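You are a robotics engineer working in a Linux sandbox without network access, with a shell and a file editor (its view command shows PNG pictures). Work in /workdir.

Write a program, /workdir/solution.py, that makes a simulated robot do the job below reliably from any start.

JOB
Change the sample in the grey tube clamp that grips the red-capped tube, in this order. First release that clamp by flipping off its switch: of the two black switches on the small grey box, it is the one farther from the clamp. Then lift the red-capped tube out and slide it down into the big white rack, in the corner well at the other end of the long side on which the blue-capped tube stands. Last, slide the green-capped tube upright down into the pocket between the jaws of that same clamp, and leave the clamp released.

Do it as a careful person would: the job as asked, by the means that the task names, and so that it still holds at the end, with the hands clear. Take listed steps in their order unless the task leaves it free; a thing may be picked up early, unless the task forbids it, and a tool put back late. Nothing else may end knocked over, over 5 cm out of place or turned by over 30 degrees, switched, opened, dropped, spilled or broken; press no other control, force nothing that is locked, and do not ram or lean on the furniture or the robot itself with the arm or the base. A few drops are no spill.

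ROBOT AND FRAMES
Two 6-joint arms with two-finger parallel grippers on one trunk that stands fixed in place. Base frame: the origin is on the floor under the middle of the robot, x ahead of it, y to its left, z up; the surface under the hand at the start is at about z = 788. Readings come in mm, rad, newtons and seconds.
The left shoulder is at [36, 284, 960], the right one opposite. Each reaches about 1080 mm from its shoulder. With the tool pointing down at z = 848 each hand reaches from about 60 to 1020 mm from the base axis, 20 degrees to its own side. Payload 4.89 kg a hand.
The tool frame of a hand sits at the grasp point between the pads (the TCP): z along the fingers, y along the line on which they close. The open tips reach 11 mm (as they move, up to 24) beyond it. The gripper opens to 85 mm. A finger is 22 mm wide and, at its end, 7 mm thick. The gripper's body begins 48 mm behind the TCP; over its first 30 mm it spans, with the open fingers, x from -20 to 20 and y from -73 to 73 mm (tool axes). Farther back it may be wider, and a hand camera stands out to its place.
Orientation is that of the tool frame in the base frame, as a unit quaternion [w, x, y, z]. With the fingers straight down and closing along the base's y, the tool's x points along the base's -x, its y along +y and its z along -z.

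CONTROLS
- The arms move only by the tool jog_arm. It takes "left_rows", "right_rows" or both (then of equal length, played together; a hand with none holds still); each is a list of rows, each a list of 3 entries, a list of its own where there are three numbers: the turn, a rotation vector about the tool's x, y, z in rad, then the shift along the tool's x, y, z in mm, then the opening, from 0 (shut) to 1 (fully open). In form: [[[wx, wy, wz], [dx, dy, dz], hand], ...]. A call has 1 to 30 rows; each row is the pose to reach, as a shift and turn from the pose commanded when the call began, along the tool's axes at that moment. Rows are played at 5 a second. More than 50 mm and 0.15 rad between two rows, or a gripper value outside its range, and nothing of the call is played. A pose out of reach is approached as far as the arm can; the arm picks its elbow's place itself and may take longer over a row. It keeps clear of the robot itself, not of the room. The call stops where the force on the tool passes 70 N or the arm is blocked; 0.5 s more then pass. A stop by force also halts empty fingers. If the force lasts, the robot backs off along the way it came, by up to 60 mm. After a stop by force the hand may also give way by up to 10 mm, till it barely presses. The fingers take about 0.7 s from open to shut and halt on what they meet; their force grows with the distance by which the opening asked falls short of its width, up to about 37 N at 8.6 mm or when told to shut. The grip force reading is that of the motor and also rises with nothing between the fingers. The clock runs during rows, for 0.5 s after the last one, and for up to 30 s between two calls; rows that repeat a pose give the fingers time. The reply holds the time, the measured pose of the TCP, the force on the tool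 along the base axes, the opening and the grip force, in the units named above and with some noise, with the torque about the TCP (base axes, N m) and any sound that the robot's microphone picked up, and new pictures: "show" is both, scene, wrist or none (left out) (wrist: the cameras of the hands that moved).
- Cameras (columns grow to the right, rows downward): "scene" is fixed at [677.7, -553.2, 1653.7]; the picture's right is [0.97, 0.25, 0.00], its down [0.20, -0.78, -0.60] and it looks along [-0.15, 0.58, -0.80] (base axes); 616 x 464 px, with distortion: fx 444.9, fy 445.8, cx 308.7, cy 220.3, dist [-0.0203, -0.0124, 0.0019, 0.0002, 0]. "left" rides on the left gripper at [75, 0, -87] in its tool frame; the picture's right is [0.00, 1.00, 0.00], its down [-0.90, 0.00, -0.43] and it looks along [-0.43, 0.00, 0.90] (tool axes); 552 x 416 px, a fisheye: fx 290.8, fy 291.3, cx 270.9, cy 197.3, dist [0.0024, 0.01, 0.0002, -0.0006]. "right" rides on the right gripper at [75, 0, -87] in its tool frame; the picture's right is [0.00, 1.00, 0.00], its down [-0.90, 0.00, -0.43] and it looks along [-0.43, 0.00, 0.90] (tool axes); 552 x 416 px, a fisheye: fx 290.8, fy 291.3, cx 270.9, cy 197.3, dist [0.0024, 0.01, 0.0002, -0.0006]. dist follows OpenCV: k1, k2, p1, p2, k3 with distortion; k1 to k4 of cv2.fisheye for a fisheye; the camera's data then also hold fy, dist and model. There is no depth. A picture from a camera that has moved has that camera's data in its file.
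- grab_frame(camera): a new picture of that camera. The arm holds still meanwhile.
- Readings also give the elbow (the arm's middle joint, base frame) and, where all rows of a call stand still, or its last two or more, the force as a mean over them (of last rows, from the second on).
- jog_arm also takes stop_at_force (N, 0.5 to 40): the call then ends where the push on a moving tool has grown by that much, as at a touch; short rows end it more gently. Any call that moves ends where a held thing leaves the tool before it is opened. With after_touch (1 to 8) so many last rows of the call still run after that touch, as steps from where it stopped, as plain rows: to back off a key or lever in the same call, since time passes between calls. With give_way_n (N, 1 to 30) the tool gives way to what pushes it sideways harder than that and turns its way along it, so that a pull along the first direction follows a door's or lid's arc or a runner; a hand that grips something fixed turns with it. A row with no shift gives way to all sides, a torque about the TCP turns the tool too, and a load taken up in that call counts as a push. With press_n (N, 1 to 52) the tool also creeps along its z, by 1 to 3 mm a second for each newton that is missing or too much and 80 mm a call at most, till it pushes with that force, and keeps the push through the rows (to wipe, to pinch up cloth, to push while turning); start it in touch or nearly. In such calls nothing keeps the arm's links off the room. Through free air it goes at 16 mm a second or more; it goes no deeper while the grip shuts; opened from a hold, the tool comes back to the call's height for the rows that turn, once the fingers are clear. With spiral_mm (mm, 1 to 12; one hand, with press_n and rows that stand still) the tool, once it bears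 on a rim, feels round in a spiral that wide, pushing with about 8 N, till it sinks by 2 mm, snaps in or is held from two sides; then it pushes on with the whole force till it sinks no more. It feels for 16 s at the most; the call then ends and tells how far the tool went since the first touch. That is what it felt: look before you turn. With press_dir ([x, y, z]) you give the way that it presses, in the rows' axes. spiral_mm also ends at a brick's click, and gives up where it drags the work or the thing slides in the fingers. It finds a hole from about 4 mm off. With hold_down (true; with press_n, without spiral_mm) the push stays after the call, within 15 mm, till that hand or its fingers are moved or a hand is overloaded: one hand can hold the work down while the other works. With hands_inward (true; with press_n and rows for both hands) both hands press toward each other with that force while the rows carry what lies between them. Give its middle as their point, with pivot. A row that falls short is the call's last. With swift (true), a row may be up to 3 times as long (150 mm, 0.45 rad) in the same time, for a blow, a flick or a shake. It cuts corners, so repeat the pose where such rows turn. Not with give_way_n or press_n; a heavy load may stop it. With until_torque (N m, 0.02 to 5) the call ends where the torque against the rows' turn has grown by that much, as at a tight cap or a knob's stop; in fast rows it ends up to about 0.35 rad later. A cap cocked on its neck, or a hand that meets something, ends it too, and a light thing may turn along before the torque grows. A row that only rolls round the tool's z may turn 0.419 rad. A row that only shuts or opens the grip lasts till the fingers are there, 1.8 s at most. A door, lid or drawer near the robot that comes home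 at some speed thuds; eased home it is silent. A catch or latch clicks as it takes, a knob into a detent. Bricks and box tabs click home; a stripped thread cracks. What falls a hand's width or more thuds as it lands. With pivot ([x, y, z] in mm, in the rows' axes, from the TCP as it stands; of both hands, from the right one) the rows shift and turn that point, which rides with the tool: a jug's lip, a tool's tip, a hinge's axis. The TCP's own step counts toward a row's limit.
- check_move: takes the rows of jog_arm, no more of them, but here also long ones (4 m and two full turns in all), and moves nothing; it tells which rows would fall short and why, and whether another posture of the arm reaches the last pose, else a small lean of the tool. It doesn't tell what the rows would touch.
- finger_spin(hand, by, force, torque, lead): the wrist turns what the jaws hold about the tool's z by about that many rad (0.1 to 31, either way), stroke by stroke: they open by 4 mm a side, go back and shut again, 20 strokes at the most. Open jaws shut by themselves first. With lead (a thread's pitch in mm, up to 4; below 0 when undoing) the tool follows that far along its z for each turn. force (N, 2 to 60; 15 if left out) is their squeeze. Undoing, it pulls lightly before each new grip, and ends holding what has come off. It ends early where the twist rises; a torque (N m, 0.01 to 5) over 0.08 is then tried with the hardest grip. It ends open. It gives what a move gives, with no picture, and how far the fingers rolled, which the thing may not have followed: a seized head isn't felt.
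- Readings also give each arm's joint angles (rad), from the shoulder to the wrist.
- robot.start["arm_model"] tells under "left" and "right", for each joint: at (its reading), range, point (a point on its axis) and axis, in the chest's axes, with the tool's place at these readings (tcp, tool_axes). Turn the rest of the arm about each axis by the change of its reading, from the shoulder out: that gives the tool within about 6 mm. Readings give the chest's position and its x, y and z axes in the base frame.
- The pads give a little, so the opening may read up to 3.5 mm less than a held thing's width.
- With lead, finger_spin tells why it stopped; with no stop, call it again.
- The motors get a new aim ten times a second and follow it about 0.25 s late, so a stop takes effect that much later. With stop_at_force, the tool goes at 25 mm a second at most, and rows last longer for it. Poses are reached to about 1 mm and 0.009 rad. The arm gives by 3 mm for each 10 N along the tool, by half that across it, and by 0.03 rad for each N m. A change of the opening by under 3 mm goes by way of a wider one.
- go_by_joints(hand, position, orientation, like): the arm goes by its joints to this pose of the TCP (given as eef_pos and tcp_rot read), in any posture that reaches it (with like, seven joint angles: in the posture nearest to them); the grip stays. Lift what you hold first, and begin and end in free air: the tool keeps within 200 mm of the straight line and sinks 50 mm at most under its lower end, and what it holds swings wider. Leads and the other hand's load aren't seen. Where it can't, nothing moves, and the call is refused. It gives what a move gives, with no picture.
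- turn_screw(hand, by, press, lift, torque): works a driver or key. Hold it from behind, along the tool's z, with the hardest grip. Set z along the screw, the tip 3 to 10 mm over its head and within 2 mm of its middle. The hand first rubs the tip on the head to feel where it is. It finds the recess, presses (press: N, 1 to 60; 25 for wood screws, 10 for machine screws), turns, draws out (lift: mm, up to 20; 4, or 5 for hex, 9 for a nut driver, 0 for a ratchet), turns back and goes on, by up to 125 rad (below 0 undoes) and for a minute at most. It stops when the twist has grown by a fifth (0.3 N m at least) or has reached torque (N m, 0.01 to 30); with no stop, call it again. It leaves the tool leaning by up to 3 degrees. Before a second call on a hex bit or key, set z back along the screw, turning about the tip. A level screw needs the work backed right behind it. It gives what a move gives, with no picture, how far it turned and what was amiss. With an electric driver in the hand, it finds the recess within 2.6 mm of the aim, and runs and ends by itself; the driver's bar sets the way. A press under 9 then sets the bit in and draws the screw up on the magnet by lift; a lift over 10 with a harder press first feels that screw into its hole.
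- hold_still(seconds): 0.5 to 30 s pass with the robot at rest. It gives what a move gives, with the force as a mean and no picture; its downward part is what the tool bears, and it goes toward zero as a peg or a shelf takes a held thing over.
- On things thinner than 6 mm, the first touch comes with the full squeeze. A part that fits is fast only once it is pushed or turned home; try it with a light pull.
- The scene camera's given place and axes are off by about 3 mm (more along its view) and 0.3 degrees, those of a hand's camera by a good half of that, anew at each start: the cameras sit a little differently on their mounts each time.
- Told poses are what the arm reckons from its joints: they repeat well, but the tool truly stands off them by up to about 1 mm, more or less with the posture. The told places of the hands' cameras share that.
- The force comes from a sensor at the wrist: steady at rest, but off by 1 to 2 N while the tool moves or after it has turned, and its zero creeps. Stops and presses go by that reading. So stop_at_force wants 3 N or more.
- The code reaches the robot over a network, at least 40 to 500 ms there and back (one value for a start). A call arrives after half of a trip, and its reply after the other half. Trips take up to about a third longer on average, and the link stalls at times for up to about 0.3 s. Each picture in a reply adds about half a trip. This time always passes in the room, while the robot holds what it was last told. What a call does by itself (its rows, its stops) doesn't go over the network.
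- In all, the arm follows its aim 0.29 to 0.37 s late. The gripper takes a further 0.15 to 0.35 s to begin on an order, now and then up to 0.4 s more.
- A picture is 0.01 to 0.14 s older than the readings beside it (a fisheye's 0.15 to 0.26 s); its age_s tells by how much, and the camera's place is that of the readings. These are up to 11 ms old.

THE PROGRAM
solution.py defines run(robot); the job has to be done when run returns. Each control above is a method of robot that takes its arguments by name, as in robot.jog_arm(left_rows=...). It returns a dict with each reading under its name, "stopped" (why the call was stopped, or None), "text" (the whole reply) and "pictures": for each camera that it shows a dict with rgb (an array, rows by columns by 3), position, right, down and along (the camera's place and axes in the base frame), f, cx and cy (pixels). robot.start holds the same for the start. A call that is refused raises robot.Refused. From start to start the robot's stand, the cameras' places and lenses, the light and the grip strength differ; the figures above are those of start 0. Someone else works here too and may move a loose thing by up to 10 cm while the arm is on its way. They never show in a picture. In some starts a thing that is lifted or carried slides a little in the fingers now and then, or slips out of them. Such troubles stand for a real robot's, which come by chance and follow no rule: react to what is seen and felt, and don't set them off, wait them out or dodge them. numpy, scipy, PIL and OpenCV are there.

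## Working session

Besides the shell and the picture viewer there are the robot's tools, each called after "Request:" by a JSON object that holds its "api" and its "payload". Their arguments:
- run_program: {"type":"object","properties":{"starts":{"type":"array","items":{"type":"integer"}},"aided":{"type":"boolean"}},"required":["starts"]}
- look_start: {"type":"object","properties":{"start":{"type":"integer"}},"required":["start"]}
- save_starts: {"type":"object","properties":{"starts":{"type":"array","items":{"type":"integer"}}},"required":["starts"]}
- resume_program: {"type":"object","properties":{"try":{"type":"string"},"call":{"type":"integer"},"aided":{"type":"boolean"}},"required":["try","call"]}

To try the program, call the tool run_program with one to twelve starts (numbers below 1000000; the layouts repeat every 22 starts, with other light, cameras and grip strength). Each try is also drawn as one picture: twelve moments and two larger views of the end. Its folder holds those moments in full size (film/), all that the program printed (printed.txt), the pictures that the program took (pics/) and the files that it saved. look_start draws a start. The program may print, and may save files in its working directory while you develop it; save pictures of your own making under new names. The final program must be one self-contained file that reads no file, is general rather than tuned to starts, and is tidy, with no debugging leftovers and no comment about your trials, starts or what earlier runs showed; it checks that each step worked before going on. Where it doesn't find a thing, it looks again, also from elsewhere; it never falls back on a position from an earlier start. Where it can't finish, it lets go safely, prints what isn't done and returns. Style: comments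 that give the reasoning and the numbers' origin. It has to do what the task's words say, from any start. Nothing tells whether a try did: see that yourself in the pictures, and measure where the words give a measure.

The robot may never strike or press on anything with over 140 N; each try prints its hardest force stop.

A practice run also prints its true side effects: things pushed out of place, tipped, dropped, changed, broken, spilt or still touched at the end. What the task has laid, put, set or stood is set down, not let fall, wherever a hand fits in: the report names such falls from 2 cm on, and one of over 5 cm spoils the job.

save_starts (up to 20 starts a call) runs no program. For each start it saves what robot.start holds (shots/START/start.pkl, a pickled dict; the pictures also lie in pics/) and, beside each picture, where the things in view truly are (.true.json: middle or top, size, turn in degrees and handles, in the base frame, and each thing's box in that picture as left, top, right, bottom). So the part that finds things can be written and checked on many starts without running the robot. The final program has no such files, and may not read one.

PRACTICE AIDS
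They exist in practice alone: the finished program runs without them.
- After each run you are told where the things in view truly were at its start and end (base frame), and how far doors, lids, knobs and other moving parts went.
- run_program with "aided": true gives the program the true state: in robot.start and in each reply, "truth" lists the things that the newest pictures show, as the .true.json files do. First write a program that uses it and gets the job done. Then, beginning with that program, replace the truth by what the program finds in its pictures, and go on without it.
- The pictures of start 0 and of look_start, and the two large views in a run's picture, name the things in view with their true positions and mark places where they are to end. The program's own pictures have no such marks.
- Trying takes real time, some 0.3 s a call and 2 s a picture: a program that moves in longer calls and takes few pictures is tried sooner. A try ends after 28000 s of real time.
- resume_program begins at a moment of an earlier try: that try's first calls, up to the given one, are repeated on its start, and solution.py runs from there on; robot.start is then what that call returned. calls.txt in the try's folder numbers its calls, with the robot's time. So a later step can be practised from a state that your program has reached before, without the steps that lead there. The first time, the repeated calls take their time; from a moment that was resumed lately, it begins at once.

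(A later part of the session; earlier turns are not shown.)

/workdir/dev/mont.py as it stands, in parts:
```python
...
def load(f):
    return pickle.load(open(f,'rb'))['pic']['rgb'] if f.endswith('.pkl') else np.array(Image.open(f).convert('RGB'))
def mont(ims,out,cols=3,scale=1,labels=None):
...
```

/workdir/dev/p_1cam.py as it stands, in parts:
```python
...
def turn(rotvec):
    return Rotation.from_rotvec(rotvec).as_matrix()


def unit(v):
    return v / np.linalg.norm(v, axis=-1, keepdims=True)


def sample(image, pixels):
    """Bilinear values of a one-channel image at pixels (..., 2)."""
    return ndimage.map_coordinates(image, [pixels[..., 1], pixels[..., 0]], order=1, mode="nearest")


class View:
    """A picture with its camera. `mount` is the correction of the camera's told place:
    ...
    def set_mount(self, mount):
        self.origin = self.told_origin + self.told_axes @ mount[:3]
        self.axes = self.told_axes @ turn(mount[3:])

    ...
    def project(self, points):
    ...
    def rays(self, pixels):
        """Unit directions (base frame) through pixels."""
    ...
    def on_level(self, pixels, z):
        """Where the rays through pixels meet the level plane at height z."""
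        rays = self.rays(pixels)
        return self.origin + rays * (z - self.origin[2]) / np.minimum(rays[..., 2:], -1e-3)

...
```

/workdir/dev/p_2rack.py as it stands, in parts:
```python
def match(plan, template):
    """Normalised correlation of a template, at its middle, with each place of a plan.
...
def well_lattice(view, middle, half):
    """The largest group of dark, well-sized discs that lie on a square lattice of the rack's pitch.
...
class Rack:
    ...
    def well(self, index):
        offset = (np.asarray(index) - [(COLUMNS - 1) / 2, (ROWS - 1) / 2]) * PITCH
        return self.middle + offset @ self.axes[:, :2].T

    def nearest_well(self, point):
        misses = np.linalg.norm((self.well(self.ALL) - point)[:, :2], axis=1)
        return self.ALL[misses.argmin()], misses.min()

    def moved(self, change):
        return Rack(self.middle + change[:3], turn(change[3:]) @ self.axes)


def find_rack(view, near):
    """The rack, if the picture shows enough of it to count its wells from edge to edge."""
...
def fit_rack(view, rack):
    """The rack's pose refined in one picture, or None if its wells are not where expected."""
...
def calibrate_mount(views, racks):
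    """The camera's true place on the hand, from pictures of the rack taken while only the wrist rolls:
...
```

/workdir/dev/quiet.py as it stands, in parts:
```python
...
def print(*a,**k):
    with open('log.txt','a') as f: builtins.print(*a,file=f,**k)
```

View /workdir/dev/a.png

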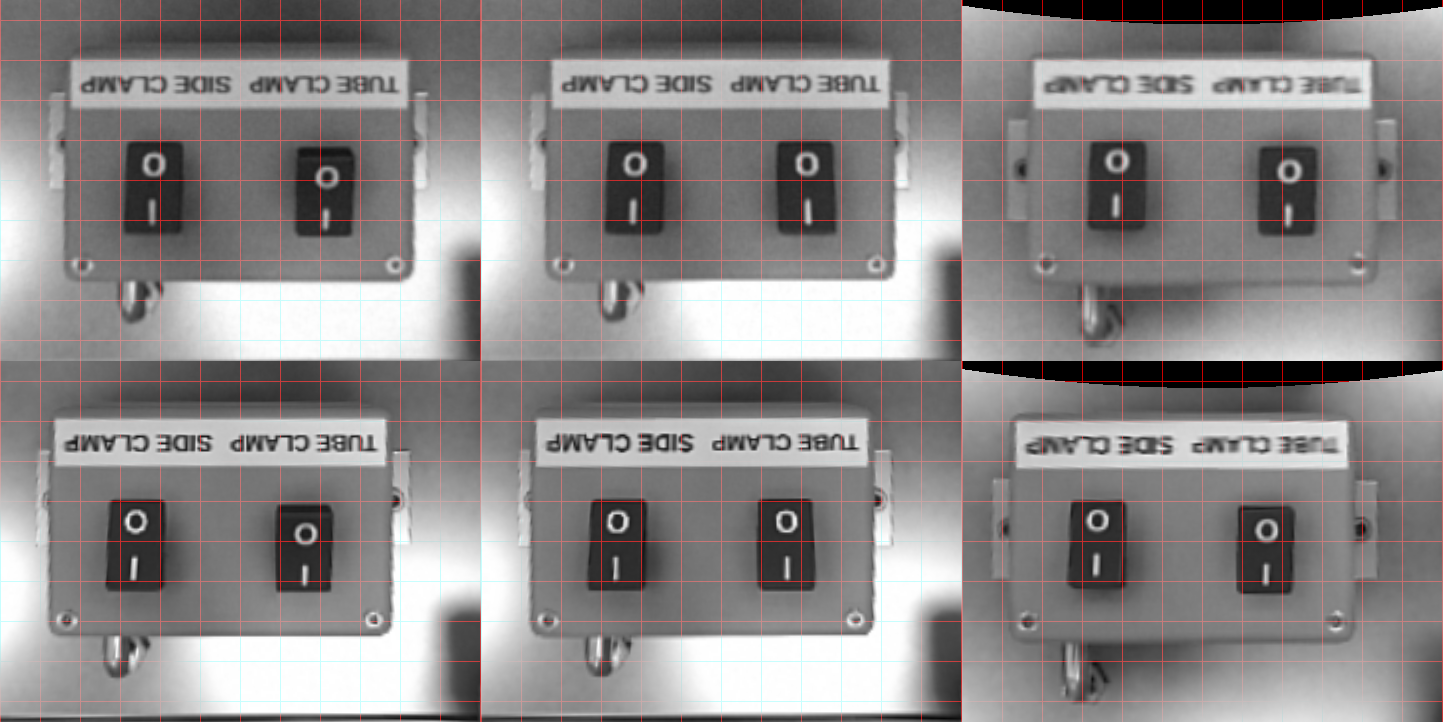

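```bash
cd /workdir
cat > dev/p_3cap.py <<'E'

CAP_R, CAP_H = 9.5, 12.4
POCKET_R = 9.0
RED, GREEN, BLUE = 0, 1, 2


def colourfulness(view, colour):
    """By how much a colour's channel tops the other two, once the camera's cast is taken out."""
    pale = view.rgb[(view.grey > 60) & (view.grey < 230)]
    cast = np.median(pale / pale.mean(axis=1, keepdims=True), axis=0) if len(pale) else 1.0
    rgb = view.rgb / cast
    others = np.delete(rgb, colour, axis=2)
    return np.maximum(rgb[..., colour] - others.max(axis=2), 0)


def cap_spots(view, colour, z):
    """Places on level z of the patches that have a cap's colour, size and compact shape."""
    strength = ndimage.gaussian_filter(colourfulness(view, colour), 0.8)
    mask = (strength > 12) & (strength > 0.22 * view.rgb[..., colour])
    labels, _ = ndimage.label(ndimage.binary_opening(mask, iterations=2))
    spots = []
    for number, box in enumerate(ndimage.find_objects(labels), 1):
        own = np.where(labels[box] == number, strength[box], 0)
        rows, cols = np.nonzero(own > 0.35 * own.max())  # without its faint mirror images in steel
        pixels = np.column_stack([cols + box[1].start, rows + box[0].start])
        if len(pixels) < 20:
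            continue
        place = view.on_level(pixels.mean(axis=0), z)
        across = view.rays(pixels) * np.linalg.norm(place - view.origin)
        short, long = 4 * np.sqrt(np.linalg.eigvalsh(np.cov(across.T))[1:])
        if short > 11 and long < 30:
            spots.append(place)
    return spots


def cap_rims(centre, axis):
    """Points on the two circular edges of a cap."""
    first = unit(np.cross(axis, np.eye(3)[np.abs(axis).argmin()]))
    angles = np.linspace(0, 2 * np.pi, 72, endpoint=False)[:, None]
    ring = CAP_R * (np.cos(angles) * first + np.sin(angles) * np.cross(axis, first))
    return centre + np.concatenate([ring + axis * CAP_H / 2, ring - axis * CAP_H / 2])


def fit_cap(views, colour, guess, axis=UP, height_doubt=5.0):
    """The middle of a cap, by fitting a cylinder's outline to the edge of its colour in each picture.
    Gives it with the misfit in pixels; that is infinite where there is no cap."""
    angles = np.linspace(0, 2 * np.pi, 40, endpoint=False)
    normals = np.column_stack([np.cos(angles), np.sin(angles)])
    strengths = [colourfulness(view, colour) for view in views]
    centre = np.array(guess, float)
    for reach in (9.0, 5.0, 3.0):
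        steps = np.arange(-reach, reach + 0.01, 0.1)
        edges, falls = [], []
        for view, strength in zip(views, strengths):
            rims = view.project(cap_rims(centre, axis))
            outline = rims[(rims @ normals.T).argmax(axis=0)]
            values = sample(strength, outline[:, None] + normals[:, None] * steps[:, None])
            fall = -ndimage.gaussian_filter1d(values, 8, axis=1, order=1, mode="nearest")
            edges.append((outline * normals).sum(axis=1) + steps[fall.argmax(axis=1)])
            falls.append(np.median(values[:, 0] - values[:, -1]))

        def misses(place):
            parts = [(view.project(cap_rims(place, axis)) @ normals.T).max(axis=0) - edge
                     for view, edge in zip(views, edges)]
            return np.concatenate(parts + [[(place[2] - guess[2]) / height_doubt]])

        fit = least_squares(misses, centre, loss="cauchy", f_scale=reach / 6)
        centre = fit.x
    return centre, np.median(np.abs(fit.fun)) if min(falls) > 8 else np.inf


def fit_pocket(view, guess):
    """The centre of the pocket's mouth near `guess`, with the share of its rim that is seen.
    In the shiny block the rim is now a lighter, now a darker edge, so any sharp step counts."""
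    angles = np.linspace(0, 2 * np.pi, 60, endpoint=False)
    outward = np.column_stack([np.cos(angles), np.sin(angles), np.zeros(len(angles))])
    span = np.arange(-2.5, 2.51, 0.1)
    centres = guess + np.array([(x, y, 0) for x in span for y in span])
    smooth = ndimage.gaussian_filter(view.grey, 0.6)
    inner, outer = (sample(smooth, view.project(centres[:, None] + outward * (POCKET_R + side)))
                    for side in (-0.4, 0.4))
    steps = np.abs(outer - inner)
    scores = np.sqrt(steps).mean(axis=1)
    best = scores.argmax()
    return centres[best], scores[best] / np.median(scores)
E
cat > dev/p_4sw.py <<'E'

ROCKER_GAP = 42.0
ROCKER_Z = BENCH_Z + 38.0


def find_switch_box(view, middle, half):
    """The best match for the box's lid: two black rockers on grey beside a white label.
    Gives its score, the point between the rockers and the direction toward the label."""
    step = 1.5
    plan, places = view.plan(middle, half, step)
    plan = np.sqrt(plan) * 16  # evens out glare and shade
    span = np.arange(-34, 35) * step
    x, y = np.meshgrid(span, span, indexing="ij")
    best = (0.0, None, None)
    for yaw in np.radians(np.arange(0, 360, 6)):
        along, across = x * np.cos(yaw) + y * np.sin(yaw), np.abs(y * np.cos(yaw) - x * np.sin(yaw))
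        lid = ((across < 40) & (along > -20) & (along < 31)).astype(np.float32)
        rockers = (np.abs(along) < 11) & (np.abs(across - ROCKER_GAP / 2) < 7)
        template = 0.7 * (along > 20) - rockers
        template = ((template - template[lid > 0].mean()) * lid).astype(np.float32)
        mean, square = (cv2.filter2D(image, -1, lid / lid.sum()) for image in (plan, plan * plan))
        spread = np.sqrt(np.maximum(square - mean ** 2, 25) * lid.sum())
        score = cv2.filter2D(plan, -1, template / np.linalg.norm(template)) / spread
        at = np.unravel_index(score.argmax(), score.shape)
        if score[at] > best[0]:
            best = (float(score[at]), places[at], np.array([np.cos(yaw), np.sin(yaw), 0.0]))
    return best


def find_off_mark(view, rocker):
    """The place of the white O on the rocker whose middle is about at `rocker`, or None."""
    step = 0.2
    plan, places = view.plan(rocker, (13, 13), step)
    span = np.arange(-22, 23) * step
    ring = np.exp(-((np.hypot(*np.meshgrid(span, span)) - 2.4) / 0.8) ** 2).astype(np.float32)
    score = match(plan, ring)
    find_off_mark.dbg = score.max()
    return places[np.unravel_index(score.argmax(), score.shape)] if score.max() > 0.6 else None
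E
cat > dev/t_cap.py <<'E'
import pickle,glob,time,sys
exec(''.join(open(f).read() for f in sorted(glob.glob('dev/p_[1-4]*.py'))))
np.set_printoptions(precision=1,suppress=True,linewidth=200)
M=pickle.load(open('dev/mounts.pkl','rb'))
f=lambda a:'('+' '.join('%.1f'%v for v in a)+')'
for d in sorted(glob.glob('runs/007_start*')):
    K={n:pickle.load(open(f'{d}/{n}.pkl','rb')) for n in ['o0','ct','c0','rt','r0','r1','r2','gt','g0','g1','g2','e0','sw0','sw1','sw2']}
    V={n:View(K[n]['pic'],M[d] if n[0]!='s' else None) for n in K}
    pk=np.array([t for t in K['o0']['truth'] if t['name']=='tube clamp pocket'][0]['top'])
    r=fit_rack(V['o0'],find_rack(V['o0'],np.array([770,-100,RACK_Z]))); r=fit_rack(V['ct'],r); idx,_=r.nearest_well(pk+[-6,79,0])
    P=r.well(idx)-[-5.6,79,840]
    def cap(ns,col,z,**k):
        s=cap_spots(V[ns[0]],col,z+P[2]); s=min(s,key=lambda p:np.linalg.norm(p[:2]-K[ns[0]]['p'][:2]))
        return fit_cap([V[n] for n in ns],col,s,**k)
    a,e=cap(['ct','c0'],RED,861); b,e2=cap(['rt','r0'],RED,856); a1,_=cap(['ct'],RED,861); a2,_=cap(['c0'],RED,861)
    q,sc=fit_pocket(V['e0'],np.r_[a[:2],P[2]+822])
    rg=fit_rack(V['g0'],r); g,e3=cap(['gt','g0'],GREEN,857); w=rg.well(rg.nearest_well(g)[0])
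    print(d[-7:],'held',f(a-P),'%.2f'%e,'z1 %.1f %.1f'%(a1[2]-P[2],a2[2]-P[2]),'free',f(b-P),'pocket',f((q-P)[:2]),'%.2f'%sc,'green',f(g-w),'%.2f'%e3)
    o=[]
    for n,col in [('r1',RED),('r2',RED),('g1',GREEN),('g2',GREEN)]:
        c,e=fit_cap([V[n]],col,K[n]['p']+[0,0,P[2]-14]); o.append(n+f(c-K[n]['p']-[0,0,P[2]])+'%.2f'%e)
    sw=np.array([pk[0]-178,pk[1]+502,ROCKER_Z])
    s,c,dr=find_switch_box(V['sw2'],sw+[5,5,0],(70,70)); side=np.cross(dr,UP)
    m=find_off_mark(V['sw2'],c+21*side); ms=find_off_mark.dbg
    print('     ',*o,'box %.2f'%s,f((c-sw)[:2]),f(dr[:2]),'O',f((m-sw)[:2]),'%.2f'%ms)
E
python3 dev/t_cap.py
```

```text
start10 held (-0.7 0.5 862.1) 0.24 z1 863.5 861.6 free (0.3 0.3 856.1) pocket (-0.6 1.4) 1.48 green (0.4 0.0 15.9) 0.19
      r1(1.7 0.9 -16.0)0.39 r2(2.8 0.9 -17.9)0.40 g1(2.1 1.0 -14.3)0.42 g2(1.8 1.2 -14.1)0.24 box 0.85 (2.5 -0.5) (-1.0 0.0) O (-2.3 21.5) 0.94
start11 held (-0.4 0.5 860.9) 0.19 z1 862.3 860.9 free (-0.7 0.5 856.0) pocket (-0.2 0.8) 1.76 green (0.0 -0.1 16.6) 0.22
      r1(1.6 -0.7 -16.1)0.23 r2(2.2 -1.0 -17.6)0.32 g1(1.2 -0.7 -15.0)0.23 g2(1.3 -0.6 -15.0)0.21 box 0.85 (2.5 -5.0) (-1.0 0.0) O (-2.7 16.0) 0.91
start12 held (-1.0 0.2 861.7) 0.19 z1 862.6 861.2 free (-0.9 0.2 855.9) pocket (-0.6 0.5) 1.95 green (-0.1 0.3 16.8) 0.25
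      r1(1.9 -0.1 -15.5)0.15 r2(2.5 -0.1 -16.8)0.24 g1(1.8 -0.3 -14.3)0.24 g2(1.6 -0.1 -14.7)0.43 box 0.84 (2.5 2.5) (-1.0 0.0) O (-2.5 24.5) 0.94
start13 held (-0.7 0.2 861.5) 0.21 z1 862.2 860.8 free (-0.6 0.2 855.4) pocket (-0.5 0.3) 1.95 green (-0.5 0.0 17.2) 0.23
      r1(1.9 -0.8 -15.9)0.19 r2(2.4 -0.6 -16.6)0.28 g1(1.5 -0.8 -14.9)0.25 g2(1.5 -0.4 -14.8)0.24 box 0.83 (-0.5 1.0) (-1.0 0.0) O (-5.7 22.4) 0.95
_start4 held (-0.8 0.3 861.5) 0.20 z1 863.0 861.1 free (-0.7 0.2 855.8) pocket (-0.4 1.2) 1.63 green (-0.0 0.1 16.6) 0.22
      r1(0.7 0.9 -16.2)0.25 r2(0.9 1.6 -16.7)0.30 g1(1.7 0.7 -16.1)0.31 g2(1.3 1.1 -15.6)0.28 box 0.84 (1.0 -2.0) (-1.0 0.0) O (-4.0 19.0) 0.94
_start5 held (-0.8 0.4 861.6) 0.19 z1 862.5 861.5 free (-0.9 0.5 856.4) pocket (-0.4 -0.3) 1.56 green (0.2 0.0 16.3) 0.30
      r1(2.2 1.2 -15.8)0.28 r2(3.0 1.5 -17.5)0.33 g1(1.3 1.4 -14.7)0.21 g2(1.0 1.1 -14.9)0.23 box 0.83 (-0.5 -0.5) (-1.0 0.0) O (-5.5 21.5) 0.94
_start6 held (-1.0 0.1 860.9) 0.19 z1 862.4 860.8 free (0.0 0.3 853.6) pocket (-0.7 0.8) 1.96 green (0.1 0.1 16.6) 0.19
      r1(1.2 0.6 -15.8)0.22 r2(2.0 0.8 -17.0)0.34 g1(-0.3 0.8 -13.6)0.17 g2(-0.4 0.7 -14.0)0.25 box 0.79 (-0.5 -0.5) (-1.0 0.0) O (-5.7 21.9) 0.95
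_start7 held (-0.8 0.4 861.1) 0.23 z1 862.7 861.3 free (-1.1 0.2 855.9) pocket (-0.9 1.0) 1.81 green (0.0 0.2 16.8) 0.21
      r1(1.5 -0.4 -16.4)0.20 r2(1.7 -0.6 -17.1)0.33 g1(0.9 -0.4 -15.7)0.39 g2(1.3 -0.3 -15.8)0.25 box 0.78 (-2.0 1.0) (-1.0 0.0) O (-6.2 22.4) 0.95
_start8 held (-0.6 0.3 861.7) 0.29 z1 863.1 861.1 free (-0.7 0.1 856.2) pocket (-0.3 0.3) 1.93 green (-0.1 -0.2 16.9) 0.16
      r1(-0.4 0.8 -15.1)0.19 r2(0.7 1.2 -16.1)0.26 g1(-1.6 0.7 -14.2)0.25 g2(-1.9 0.9 -14.1)0.20 box 0.86 (-0.5 -0.5) (-1.0 0.0) O (-5.7 20.3) 0.93
_start9 held (-1.3 0.2 862.2) 0.28 z1 863.0 861.1 free (-1.0 0.3 855.9) pocket (-0.9 0.9) 1.70 green (0.1 0.2 16.5) 0.22
      r1(2.0 0.4 -15.7)0.24 r2(1.8 0.3 -16.0)0.32 g1(1.7 0.5 -14.9)0.33 g2(1.5 0.8 -14.9)0.19 box 0.85 (-0.5 -0.5) (-1.0 0.0) O (-5.7 21.1) 0.94
```

```bash
cd /workdir; cat > dev/t_pk.py <<'E'
import pickle,glob,time,sys
sys.path.insert(0,'dev'); from mont import mont
exec(''.join(open(f).read() for f in sorted(glob.glob('dev/p_[1-4]*.py'))))
M=pickle.load(open('dev/mounts.pkl','rb'))
ims=[]
for d in sorted(glob.glob('runs/007_start*')):
    K={n:pickle.load(open(f'{d}/{n}.pkl','rb')) for n in ['o0','ct','e0']}
    V={n:View(K[n]['pic'],M[d]) for n in K}
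    pk=np.array([t for t in K['o0']['truth'] if t['name']=='tube clamp pocket'][0]['top'])
    r=fit_rack(V['o0'],find_rack(V['o0'],np.array([770,-100,RACK_Z]))); r=fit_rack(V['e0'],r); idx,_=r.nearest_well(pk+[-6,79,0])
    P=r.well(idx)-[-5.6,79,840]
    pl,_=V['e0'].plan(P+[-0.4,0.3,822],(17,17),0.125); pl=np.dstack([pl*1.6]*3)
    for a in np.linspace(0,2*np.pi,24): cv2.circle(pl,(int(round(136+72*np.cos(a))),int(round(136+72*np.sin(a)))),1,(255,0,0),-1)
    ims.append(pl)
mont(ims,'dev/a.png',5,1)
E
python3 dev/t_pk.py
```

```text
(no output)
```

View /workdir/dev/a.png

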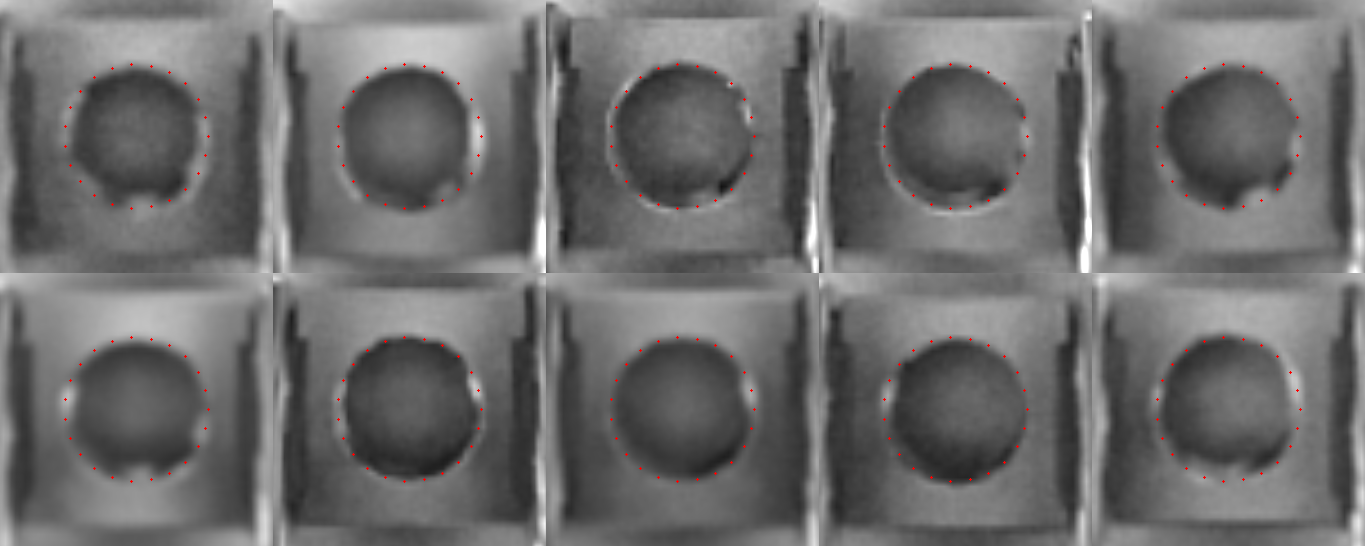

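```bash
cd /workdir; python3 - <<'E'
import re
s=open('dev/p_3cap.py').read()
s=s.replace("POCKET_R = 9.0","POCKET_R = 8.6")
s=s.replace("""    steps = np.abs(outer - inner)
    scores = np.sqrt(steps).mean(axis=1)
    best = scores.argmax()
    return centres[best], scores[best] / np.median(scores)
""","""    steps = np.maximum(outer - inner, 0)
    best = np.sqrt(steps).mean(axis=1).argmax()  # the root keeps glints from ruling
    return centres[best], np.mean(steps[best] > 3)
""").replace('''In the shiny block the rim is now a lighter, now a darker edge, so any sharp step counts."""''','''The rim is a rise from the dark hole to the steel around it."""''')
open('dev/p_3cap.py','w').write(s)
E
python3 dev/t_cap.py | grep -o "pocket.*green" | tr '\n' ' '
cat > dev/p_5hand.py <<'E'

FULL_OPEN = 85.0
DOWN = np.diag([-1.0, 1.0, -1.0])


class Failure(Exception):
    """A step could not be done."""


class Hand:
    """One arm. Rows count from the commanded pose, which is therefore kept track of here."""

    def __init__(self, robot, side):
        self.robot, self.side = robot, side
        self._read(robot.start)
        self.aim, self.aim_axes = self.place.copy(), self.axes.copy()
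        self.home = self.place.copy()
        self.opening = min(self.width, FULL_OPEN)
        self.mount = np.zeros(6)

    def _read(self, reply):
        w, x, y, z = reply[f"{self.side}_tcp_rot"]
        self.place = np.array(reply[f"{self.side}_eef_pos"], float)
        self.axes = Rotation.from_quat([x, y, z, w]).as_matrix()
        self.width = reply[f"{self.side}_width"]
        self.text = reply["text"]

    def move(self, place=None, axes=None, opening=None, speed=150.0, rest=1, touch=None):
        """Goes straight to a pose at `speed` mm/s and rests there for some rows. With `touch` it
        halts at a push of that many newtons. Tells whether it got there without being stopped."""
        place = self.aim if place is None else np.asarray(place, float)
        axes = self.aim_axes if axes is None else axes
        self.opening = self.opening if opening is None else opening
        while True:
            shift = self.aim_axes.T @ (place - self.aim)
            swing = Rotation.from_matrix(self.aim_axes.T @ axes).as_rotvec()
            needed = max(1, int(np.ceil(max(np.linalg.norm(shift) / (speed / 5), np.linalg.norm(swing) / 0.12))))
            count = min(needed, 30 - rest)
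            shares = [k / needed for k in range(1, count + 1)] + [count / needed] * rest
            rows = [[(swing * s).tolist(), (shift * s).tolist(), self.opening / FULL_OPEN] for s in shares]
            guard = {} if touch is None else {"stop_at_force": touch}
            reply = self.robot.jog_arm(**{f"{self.side}_rows": rows}, **guard)
            self._read(reply)
            share = self._share_done(shift, swing) if reply["stopped"] else shares[-1]
            self.aim = self.aim + self.aim_axes @ shift * share
            self.aim_axes = self.aim_axes @ turn(swing * share)
            if reply["stopped"] or count == needed:
                return not reply["stopped"]

    def _share_done(self, shift, swing):
        """How far along a stopped move the tool got; a radian is weighed as 100 mm."""
        whole = np.concatenate([shift, 100 * swing])
        done = np.concatenate([self.aim_axes.T @ (self.place - self.aim),
                               100 * Rotation.from_matrix(self.aim_axes.T @ self.axes).as_rotvec()])
        return float(np.clip(done @ whole / max(whole @ whole, 1e-6), 0, 1))

    def go(self, place, **how):
        """Like move, but makes up for how far the arm now stands off its aim."""
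        return self.move(self.aim + place - self.place, **how)

    def settle(self, place, **how):
        """Brings the measured place to within 0.25 mm sideways, as far as the joints' play allows."""
        for _ in range(3):
            if np.linalg.norm((place - self.place)[:2]) < 0.25:
                break
            self.go(place, **how)

    def look(self):
        return View(self.robot.grab_frame(camera=self.side)["pictures"][self.side], self.mount)
E
cat > dev/p_6job.py <<'E'

CAP_OVER_RACK = 16.6
CAP_TO_FOOT = 51.6
WELL_DEPTH = 35.0
POCKET_BELOW_RACK = 18.0
POCKET_DEPTH = 18.0
GRIP_OVER_CAP = 14.0
NAMES = ("red", "green", "blue")


class Job:
    def __init__(self, robot):
        self.robot = robot
        self.hands = [Hand(robot, "left"), Hand(robot, "right")]
        self.views = [View(picture) for picture in robot.start["pictures"].values()]

    def survey(self):
        bench = np.array([650.0, 0.0, 0.0])
        spots = max((well_lattice(view, bench + RACK_Z * UP, (380, 600))[0] for view in self.views), key=len)
        score, box, _ = max((find_switch_box(view, bench + ROCKER_Z * UP, (380, 600)) for view in self.views),
                            key=lambda found: found[0])
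        log("survey", len(spots), score, box)
        self.rack_near, self.box_near = spots.mean(axis=0), box
        self.presser, self.hand = self.hands if box[1] > self.rack_near[1] else self.hands[::-1]

    def view_rack(self):
        hand = self.hand
        for height in (135, 160, 220, 160):
            hand.move(self.rack_near + [40, 0, height], DOWN, rest=2)
            view = hand.look()
            rack = find_rack(view, self.rack_near)
            rack = rack and fit_rack(view, rack)
            if rack:
                self.rack, self.rack_near = rack, rack.middle
                return view
            spots, _ = well_lattice(view, self.rack_near, (300, 300))
            if len(spots) > 10:
                self.rack_near = spots.mean(axis=0)
        raise Failure("the big rack was not found")

    def calibrate(self):
        hand = self.hand
        views = [self.view_rack()]
        for roll in (1.2, -1.2):
            hand.move(axes=turn(roll * UP) @ DOWN, rest=3)
            views.append(hand.look())
        racks = [fit_rack(view, self.rack) for view in views]
        hand.mount, misfit = calibrate_mount(views, racks)
        tilted, ways = [], []
        for tilt in (0.35, -0.35):
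            hand.move(axes=turn([tilt, 0, 0]) @ DOWN, rest=3)
            view = hand.look()
            tilted.append(fit_rack(view, fit_rack(views[0], self.rack)).middle)
            ways.append(hand.axes[:, 2])
        apart = ways[0] - ways[1]
        along = -(tilted[0] - tilted[1]) @ apart / (apart @ apart)
        hand.mount[:3] += view.told_axes.T @ ways[1] * along
        views[0].set_mount(hand.mount)
        self.rack = fit_rack(views[0], self.rack.moved(np.r_[views[0].origin - views[0].told_origin, 0, 0, 0]))
        log("calib", hand.mount, misfit, "along", along, tilted[0] - tilted[1], "rack", self.rack.middle)
        self.views = views[:1] + self.views

    def well_of(self, view, colour):
        spots = cap_spots(view, colour, self.rack.middle[2] + CAP_OVER_RACK)
        wells = [index for index, miss in map(self.rack.nearest_well, spots) if miss < 7]
        return wells[0] if len(wells) == 1 else None

    def measure_cap(self, colour, near):
        hand, views = self.hand, []
        for offset in ([62, 0, 45], [0, 0, 42]):
            hand.move(near + offset, DOWN, opening=40, rest=2)
            views.append(hand.look())
            if len(views) == 1:
                near = min(cap_spots(views[0], colour, near[2]), key=lambda s: np.linalg.norm(s - near))
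        cap, misfit = fit_cap(views, colour, near)
        log("cap", colour, cap, misfit)
        return cap

    def release_clamp(self, clamp):
        hand = self.presser
        over = self.box_near + [60, 0, 75]
        hand.move(over, DOWN, opening=0, rest=2)
        view = hand.look()
        score, box, toward = find_switch_box(view, self.box_near, (70, 70))
        rocker = max((box + side * ROCKER_GAP / 2 * np.cross(toward, UP) for side in (-1, 1)),
                     key=lambda place: np.linalg.norm(place - clamp))
        mark = find_off_mark(view, rocker)
        axes = turn(0.3 * np.cross(UP, toward)) @ DOWN
        edge = 24 * axes[:, 2] + 11 * turn(0.3 * np.cross(UP, toward)) @ toward
        press = mark + 8 * toward - edge
        hand.move(press + 16 * UP, axes)
        hand.move(press - 10 * UP, speed=8, touch=6)
        hand.move(press + 20 * UP)
        hand.move(over, DOWN, rest=2)
        after = find_off_mark(hand.look(), rocker)
        log("switch", score, mark, after, (after - mark) @ toward)
        hand.move(hand.home)

    def pick(self, colour, near):
        hand = self.hand
        cap = self.measure_cap(colour, near)
        grip = cap + GRIP_OVER_CAP * UP
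        hand.go(grip, speed=25, touch=5)
        hand.settle(grip)
        hand.move(opening=0)
        c, e = fit_cap([hand.look()], colour, cap)
        log("grip", hand.place - cap, hand.width, c - hand.place, e)
        self.held = cap - hand.place
        hand.move(hand.aim + 52 * UP, speed=25, touch=8)

    def put(self, colour, mouth, depth, index=None):
        hand = self.hand
        foot = self.held - CAP_TO_FOOT * UP
        over = mouth - foot
        hand.go(np.r_[over[:2], hand.place[2]], speed=100, rest=2)
        view = hand.look()
        c, e = fit_cap([view], colour, hand.place + self.held)
        log("carried", hand.width, c - hand.place, e)
        if hand.width < 10:
            hand.move(hand.aim + [50, 0, 60], opening=85); hand.look()
            raise Failure("lost")
        if index is not None:
            mouth = fit_rack(view, self.rack).well(index)
        foot[1] = 0
        over = mouth - foot
        hand.go(over + 3 * UP, speed=25, touch=4)
        for n, off in enumerate([(0, 0), (1, 0), (-1, 0), (0, 1), (0, -1), (1, 1), (-1, -1), (1, -1), (-1, 1), (2, 0), (-2, 0)]):
            at = over + [off[0], off[1], 0]
            hand.go(at + 3 * UP) if n else None
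            hand.settle(at + 3 * UP)
            if hand.go(at - 6 * UP, speed=8, touch=4):
                break
        log("pecks", n, hand.place - over)
        hand.move(hand.aim - (depth - 2) * UP, speed=15, touch=4)
        log("seated", hand.place - over)
        hand.move(opening=40)
        hand.move(hand.aim + 35 * UP, speed=60, rest=2)
        c, e = fit_cap([hand.look()], colour, mouth + (CAP_TO_FOOT - depth) * UP)
        log("placed", c - mouth, e)

    def do(self):
        self.survey()
        self.calibrate()
        blue, green = (self.well_of(self.views[0], colour) for colour in (BLUE, GREEN))
        goal = np.array([0 if blue[0] >= COLUMNS / 2 else COLUMNS - 1, blue[1]])
        red = min(cap_spots(self.views[0], RED, self.rack.middle[2] + 21), key=lambda s: np.linalg.norm(s - self.rack.middle))
        log("wells", blue, green, goal, red)
        red = self.measure_cap(RED, red)
        pocket = np.r_[red[:2], self.rack.middle[2] - POCKET_BELOW_RACK]
        self.release_clamp(red)
        self.pick(RED, red - 5 * UP)
        self.put(RED, self.rack.well(goal), WELL_DEPTH, goal)
        self.hand.move(pocket + [62, 0, 80], rest=2)
        seen, share = fit_pocket(self.hand.look(), pocket)
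        log("pocket", seen - pocket, share)
        self.pick(GREEN, self.rack.well(green) + CAP_OVER_RACK * UP)
        self.put(GREEN, (pocket + seen) / 2, POCKET_DEPTH)
        self.hand.move(self.hand.aim + 100 * UP)


def run(robot):
    Job(robot).do()
E
cat > dev/dbg.py <<'E'


# ---- development wrapper ----
import traceback, re as _re
np.set_printoptions(precision=2, suppress=True, linewidth=250)
def log(*a):
    with open('log.txt', 'a') as f:
        f.write(' '.join('%.2f' % x if isinstance(x, float) else str(x) for x in a) + '\n')
class Spy:
    def __init__(s, r): s.r = r; s.start = r.start; s.Refused = r.Refused; s.n = 0; s.hook = None
    def __getattr__(s, k):
        def call(**kw):
            s.n += 1
            rep = getattr(s.r, k)(**kw); log('  .', s.n, k, rep['text'][-150:].replace('\n', ' ') if k == 'check_move' else ''); return rep
        return call
    def jog_arm(s, **kw):
        s.n += 1
        rep = s.r.jog_arm(**kw); side = 'left' if 'left_rows' in kw else 'right'
        extra = [_re.sub('the force on the tool changed.*tool got', 'F', l) for l in rep['text'].split('\n') if not l.startswith(('left_', 'right_', 'chest', 'time', 'left joints', 'right joints'))]
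        p = np.array(rep[side + '_eef_pos'])
        tr = [(t['name'][-4:], t['centre'], t['tilt']) for t in rep.get('truth', []) if t['name'] in ('tube cap', 'sample tube') and np.linalg.norm(np.array(t['centre']) - p) < 62]
        log('  .', s.n, side[0], rep['time'], p, 'F', rep[side + '_ft_force'], 'w', rep[side + '_width'], rep[side + '_gripper_force'], extra or '', tr or '')
        if s.hook: rep = s.hook(s, kw, rep) or rep
        return rep
_run = run
def run(robot):
    spy = Spy(robot)
    if 'HOOK' in globals(): spy.hook = HOOK
    try: _run(spy)
    except Exception:
        log(traceback.format_exc()); print(traceback.format_exc()[-400:])
E
cat > dev/build.sh <<'E'
#!/bin/bash
# build.sh [final | extra files]: joins the parts
cd /workdir
if [ "$1" = final ]; then cat dev/p_*.py | grep -v '^ *log(' > solution.py; else cat dev/p_*.py dev/dbg.py "$@" > solution.py; fi
python3 -m py_compile solution.py && wc -l solution.py
E
chmod +x dev/build.sh; dev/build.sh
cat > dev/t_survey.py <<'E'
import pickle,glob,time,sys,json
exec(''.join(open(f).read() for f in sorted(glob.glob('dev/p_[1-4]*.py'))))
for s in range(40):
    st=pickle.load(open(f'shots/{s}/start.pkl','rb')); V=[View(p) for p in st['pictures'].values()]
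    pk=np.array([t for t in json.load(open(f'shots/{s}/pics/000_scene.true.json'))['things'] if t['name']=='tube clamp pocket'][0]['top'])
    b=np.array([650,0,0.]); t0=time.time()
    L=[well_lattice(v,b+RACK_Z*UP,(380,600))[0] for v in V]; B=[find_switch_box(v,b+ROCKER_Z*UP,(380,600)) for v in V]
    print(s,[len(l) for l in L],np.round(max(L,key=len).mean(0)-pk-[77,209,0])[:2],['%.2f/%.0f'%(x[0],np.linalg.norm((x[1]-pk-[-178,502,0])[:2])) for x in B],[[int(np.linalg.norm((c-pk)[:2])) for c in cap_spots(v,RED,861)] for v in V],'%.1f'%(time.time()-t0))
E
python3 dev/t_survey.py | tr -d "',"
```

```text
pocket (-0.8 0.6) 1.00 green pocket (-0.6 0.1) 0.95 green pocket (-0.4 0.2) 1.00 green pocket (-0.6 0.1) 0.98 green pocket (-0.8 1.0) 0.93 green pocket (-0.3 0.2) 0.97 green pocket (-0.6 0.4) 1.00 green pocket (-0.8 0.7) 1.00 green pocket (-0.3 0.7) 1.00 green pocket (-0.8 0.3) 0.98 green 638 solution.py
0 [95 44 40] [ 3. -3.] [0.86/5 0.90/9 0.89/4] [[1013 896 591 2] [3 414] [608 5]] 10.1
1 [97 62 69] [-3.  2.] [0.88/3 0.88/3 0.86/0] [[5 614] [584 0] [612 1]] 10.2
2 [96 40 63] [-3. -7.] [0.89/6 0.74/364 0.89/2] [[6 604] [4 418] [610 3]] 12.0
3 [97 43 33] [-3. -1.] [0.90/1 0.89/5 0.91/1] [[3 617] [584 3 411] [609 3]] 10.3
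4 [93 29 66] [-5. -1.] [0.90/8 0.91/4 0.87/3] [[590 6] [2 415] [603 4]] 9.1
5 [95 28 66] [5. 2.] [0.89/10 0.73/256 0.88/2] [[9 613] [4 406] [606 3]] 9.4
6 [97 41 29] [-4.  3.] [0.90/4 0.73/420 0.88/1] [[5 618] [564 3] [609 4]] 9.0
7 [97 65 72] [-5.  1.] [0.89/3 0.74/611 0.89/3] [[5] [2] [608 0]] 9.0
8 [93 77 69] [-3.  1.] [0.88/5 0.73/613 0.85/3] [[588 7] [3] [604 3]] 11.1
9 [93 54 59] [-0.  1.] [0.88/4 0.90/10 0.88/1] [[3] [3] [611 2]] 11.1
10 [96 61 73] [2. 3.] [0.85/6 0.91/8 0.85/2] [[5] [579 2] [605 3]] 10.4
11 [95 73 66] [-1. -3.] [0.86/3 0.74/615 0.85/7] [[3] [3] [601 4 360]] 8.6
12 [97 70 28] [-11.  -4.] [0.90/11 0.72/301 0.90/5] [[12 617] [3 436] [612 3]] 8.9
13 [97 90 59] [6. 4.] [0.89/8 0.72/248 0.88/2] [[8 616] [1] [608 8 356]] 9.3
14 [96 70 60] [-6. -4.] [0.87/8 0.72/365 0.85/2] [[6 611] [1 435] [611 2 352]] 9.5
15 [97 41 61] [-1. -4.] [0.88/2 0.75/437 0.89/3] [[6 611] [2] [608 0]] 10.1
16 [92 38 69] [-9. -0.] [0.86/8 0.90/6 0.85/0] [[8 617] [582 2 428] [611 3]] 9.7
17 [94 63 65] [ -4. -11.] [0.85/9 0.86/3 0.87/4] [[12 607] [587 0] [609 10]] 9.7
18 [92 77 72] [ 6. -1.] [0.86/5 0.73/617 0.89/3] [[3] [3] [606 3]] 10.2
19 [94 88 49] [-3. -2.] [0.88/5 0.72/225 0.89/1] [[595 3] [1 442 519] [609 3 350]] 11.2
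20 [92 72 42] [0. 4.] [0.88/6 0.75/612 0.92/1] [[590 3] [570 2 535] [607 4]] 11.3
21 [95 86 43] [-1.  2.] [0.86/2 0.72/236 0.90/1] [[5 621] [3 424] [606 1 346]] 11.2
22 [93 69 26] [-4. 10.] [0.87/19 0.89/3 0.90/3] [[13] [593 1] [605 8]] 9.6
23 [94 61 65] [-2. -6.] [0.88/2 0.91/9 0.85/2] [[5 610] [577 2] [602 0]] 8.9
24 [96 91 45] [-3. -1.] [0.84/2 0.72/346 0.89/2] [[3 611] [0] [607 4]] 8.3
25 [97 52 59] [-8. -4.] [0.86/7 0.90/5 0.86/4] [[10 615] [581 1] [605 5 357]] 8.4
26 [95 89 64] [1. 1.] [0.87/5 0.72/257 0.89/3] [[3 615] [1 434] [607 6]] 10.6
27 [93 65 71] [5. 4.] [0.84/9 0.90/2 0.83/2] [[592 7] [588 0] [608 1 351]] 9.3
28 [95 64 28] [ 3. -4.] [0.84/5 0.91/3 0.91/1] [[5] [588 4] [608 6]] 8.3
29 [97 49 69] [-8.  4.] [0.89/8 0.89/3 0.87/2] [[8 620] [1] [608 6]] 8.3
30 [97 64 67] [-2.  1.] [0.87/5 0.90/2 0.88/4] [[2] [590 4 552] [606 7]] 8.6
31 [93 71 25] [-7.  3.] [0.90/8 0.73/300 0.89/1] [[10] [2 432] [608 2]] 8.4
32 [96 69 73] [-4.  3.] [0.84/5 0.88/2 0.89/0] [[6] [587 4 551] [606 0]] 9.6
33 [96 45 53] [-2. -9.] [0.89/7 0.74/359 0.84/3] [[11 612] [2 414] [610 3 343]] 11.3
34 [93 68 72] [-9. -3.] [0.87/9 0.88/1 0.86/1] [[1404 582 8] [588 2] [604 4]] 10.5
35 [97 61 61] [ -8. -12.] [0.90/9 0.74/489 0.90/3] [[17 606] [0] [606 2 356]] 10.5
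36 [95 84 50] [7. 1.] [0.86/7 0.72/243 0.91/3] [[6] [3 256 440] [604 3]] 12.7
37 [97 92 86] [-4. -0.] [0.83/2 0.72/278 0.85/1] [[879 593 4] [2 446] [609 295 341]] 12.4
38 [97 65 56] [-1.  0.] [0.87/4 0.74/855 0.88/2] [[1 617 601] [2 427] [612 2]] 11.5
39 [96 84 69] [-2. -1.] [0.87/2 0.72/300 0.86/3] [[3 620] [1 430 808] [609 4 356]] 9.5
```

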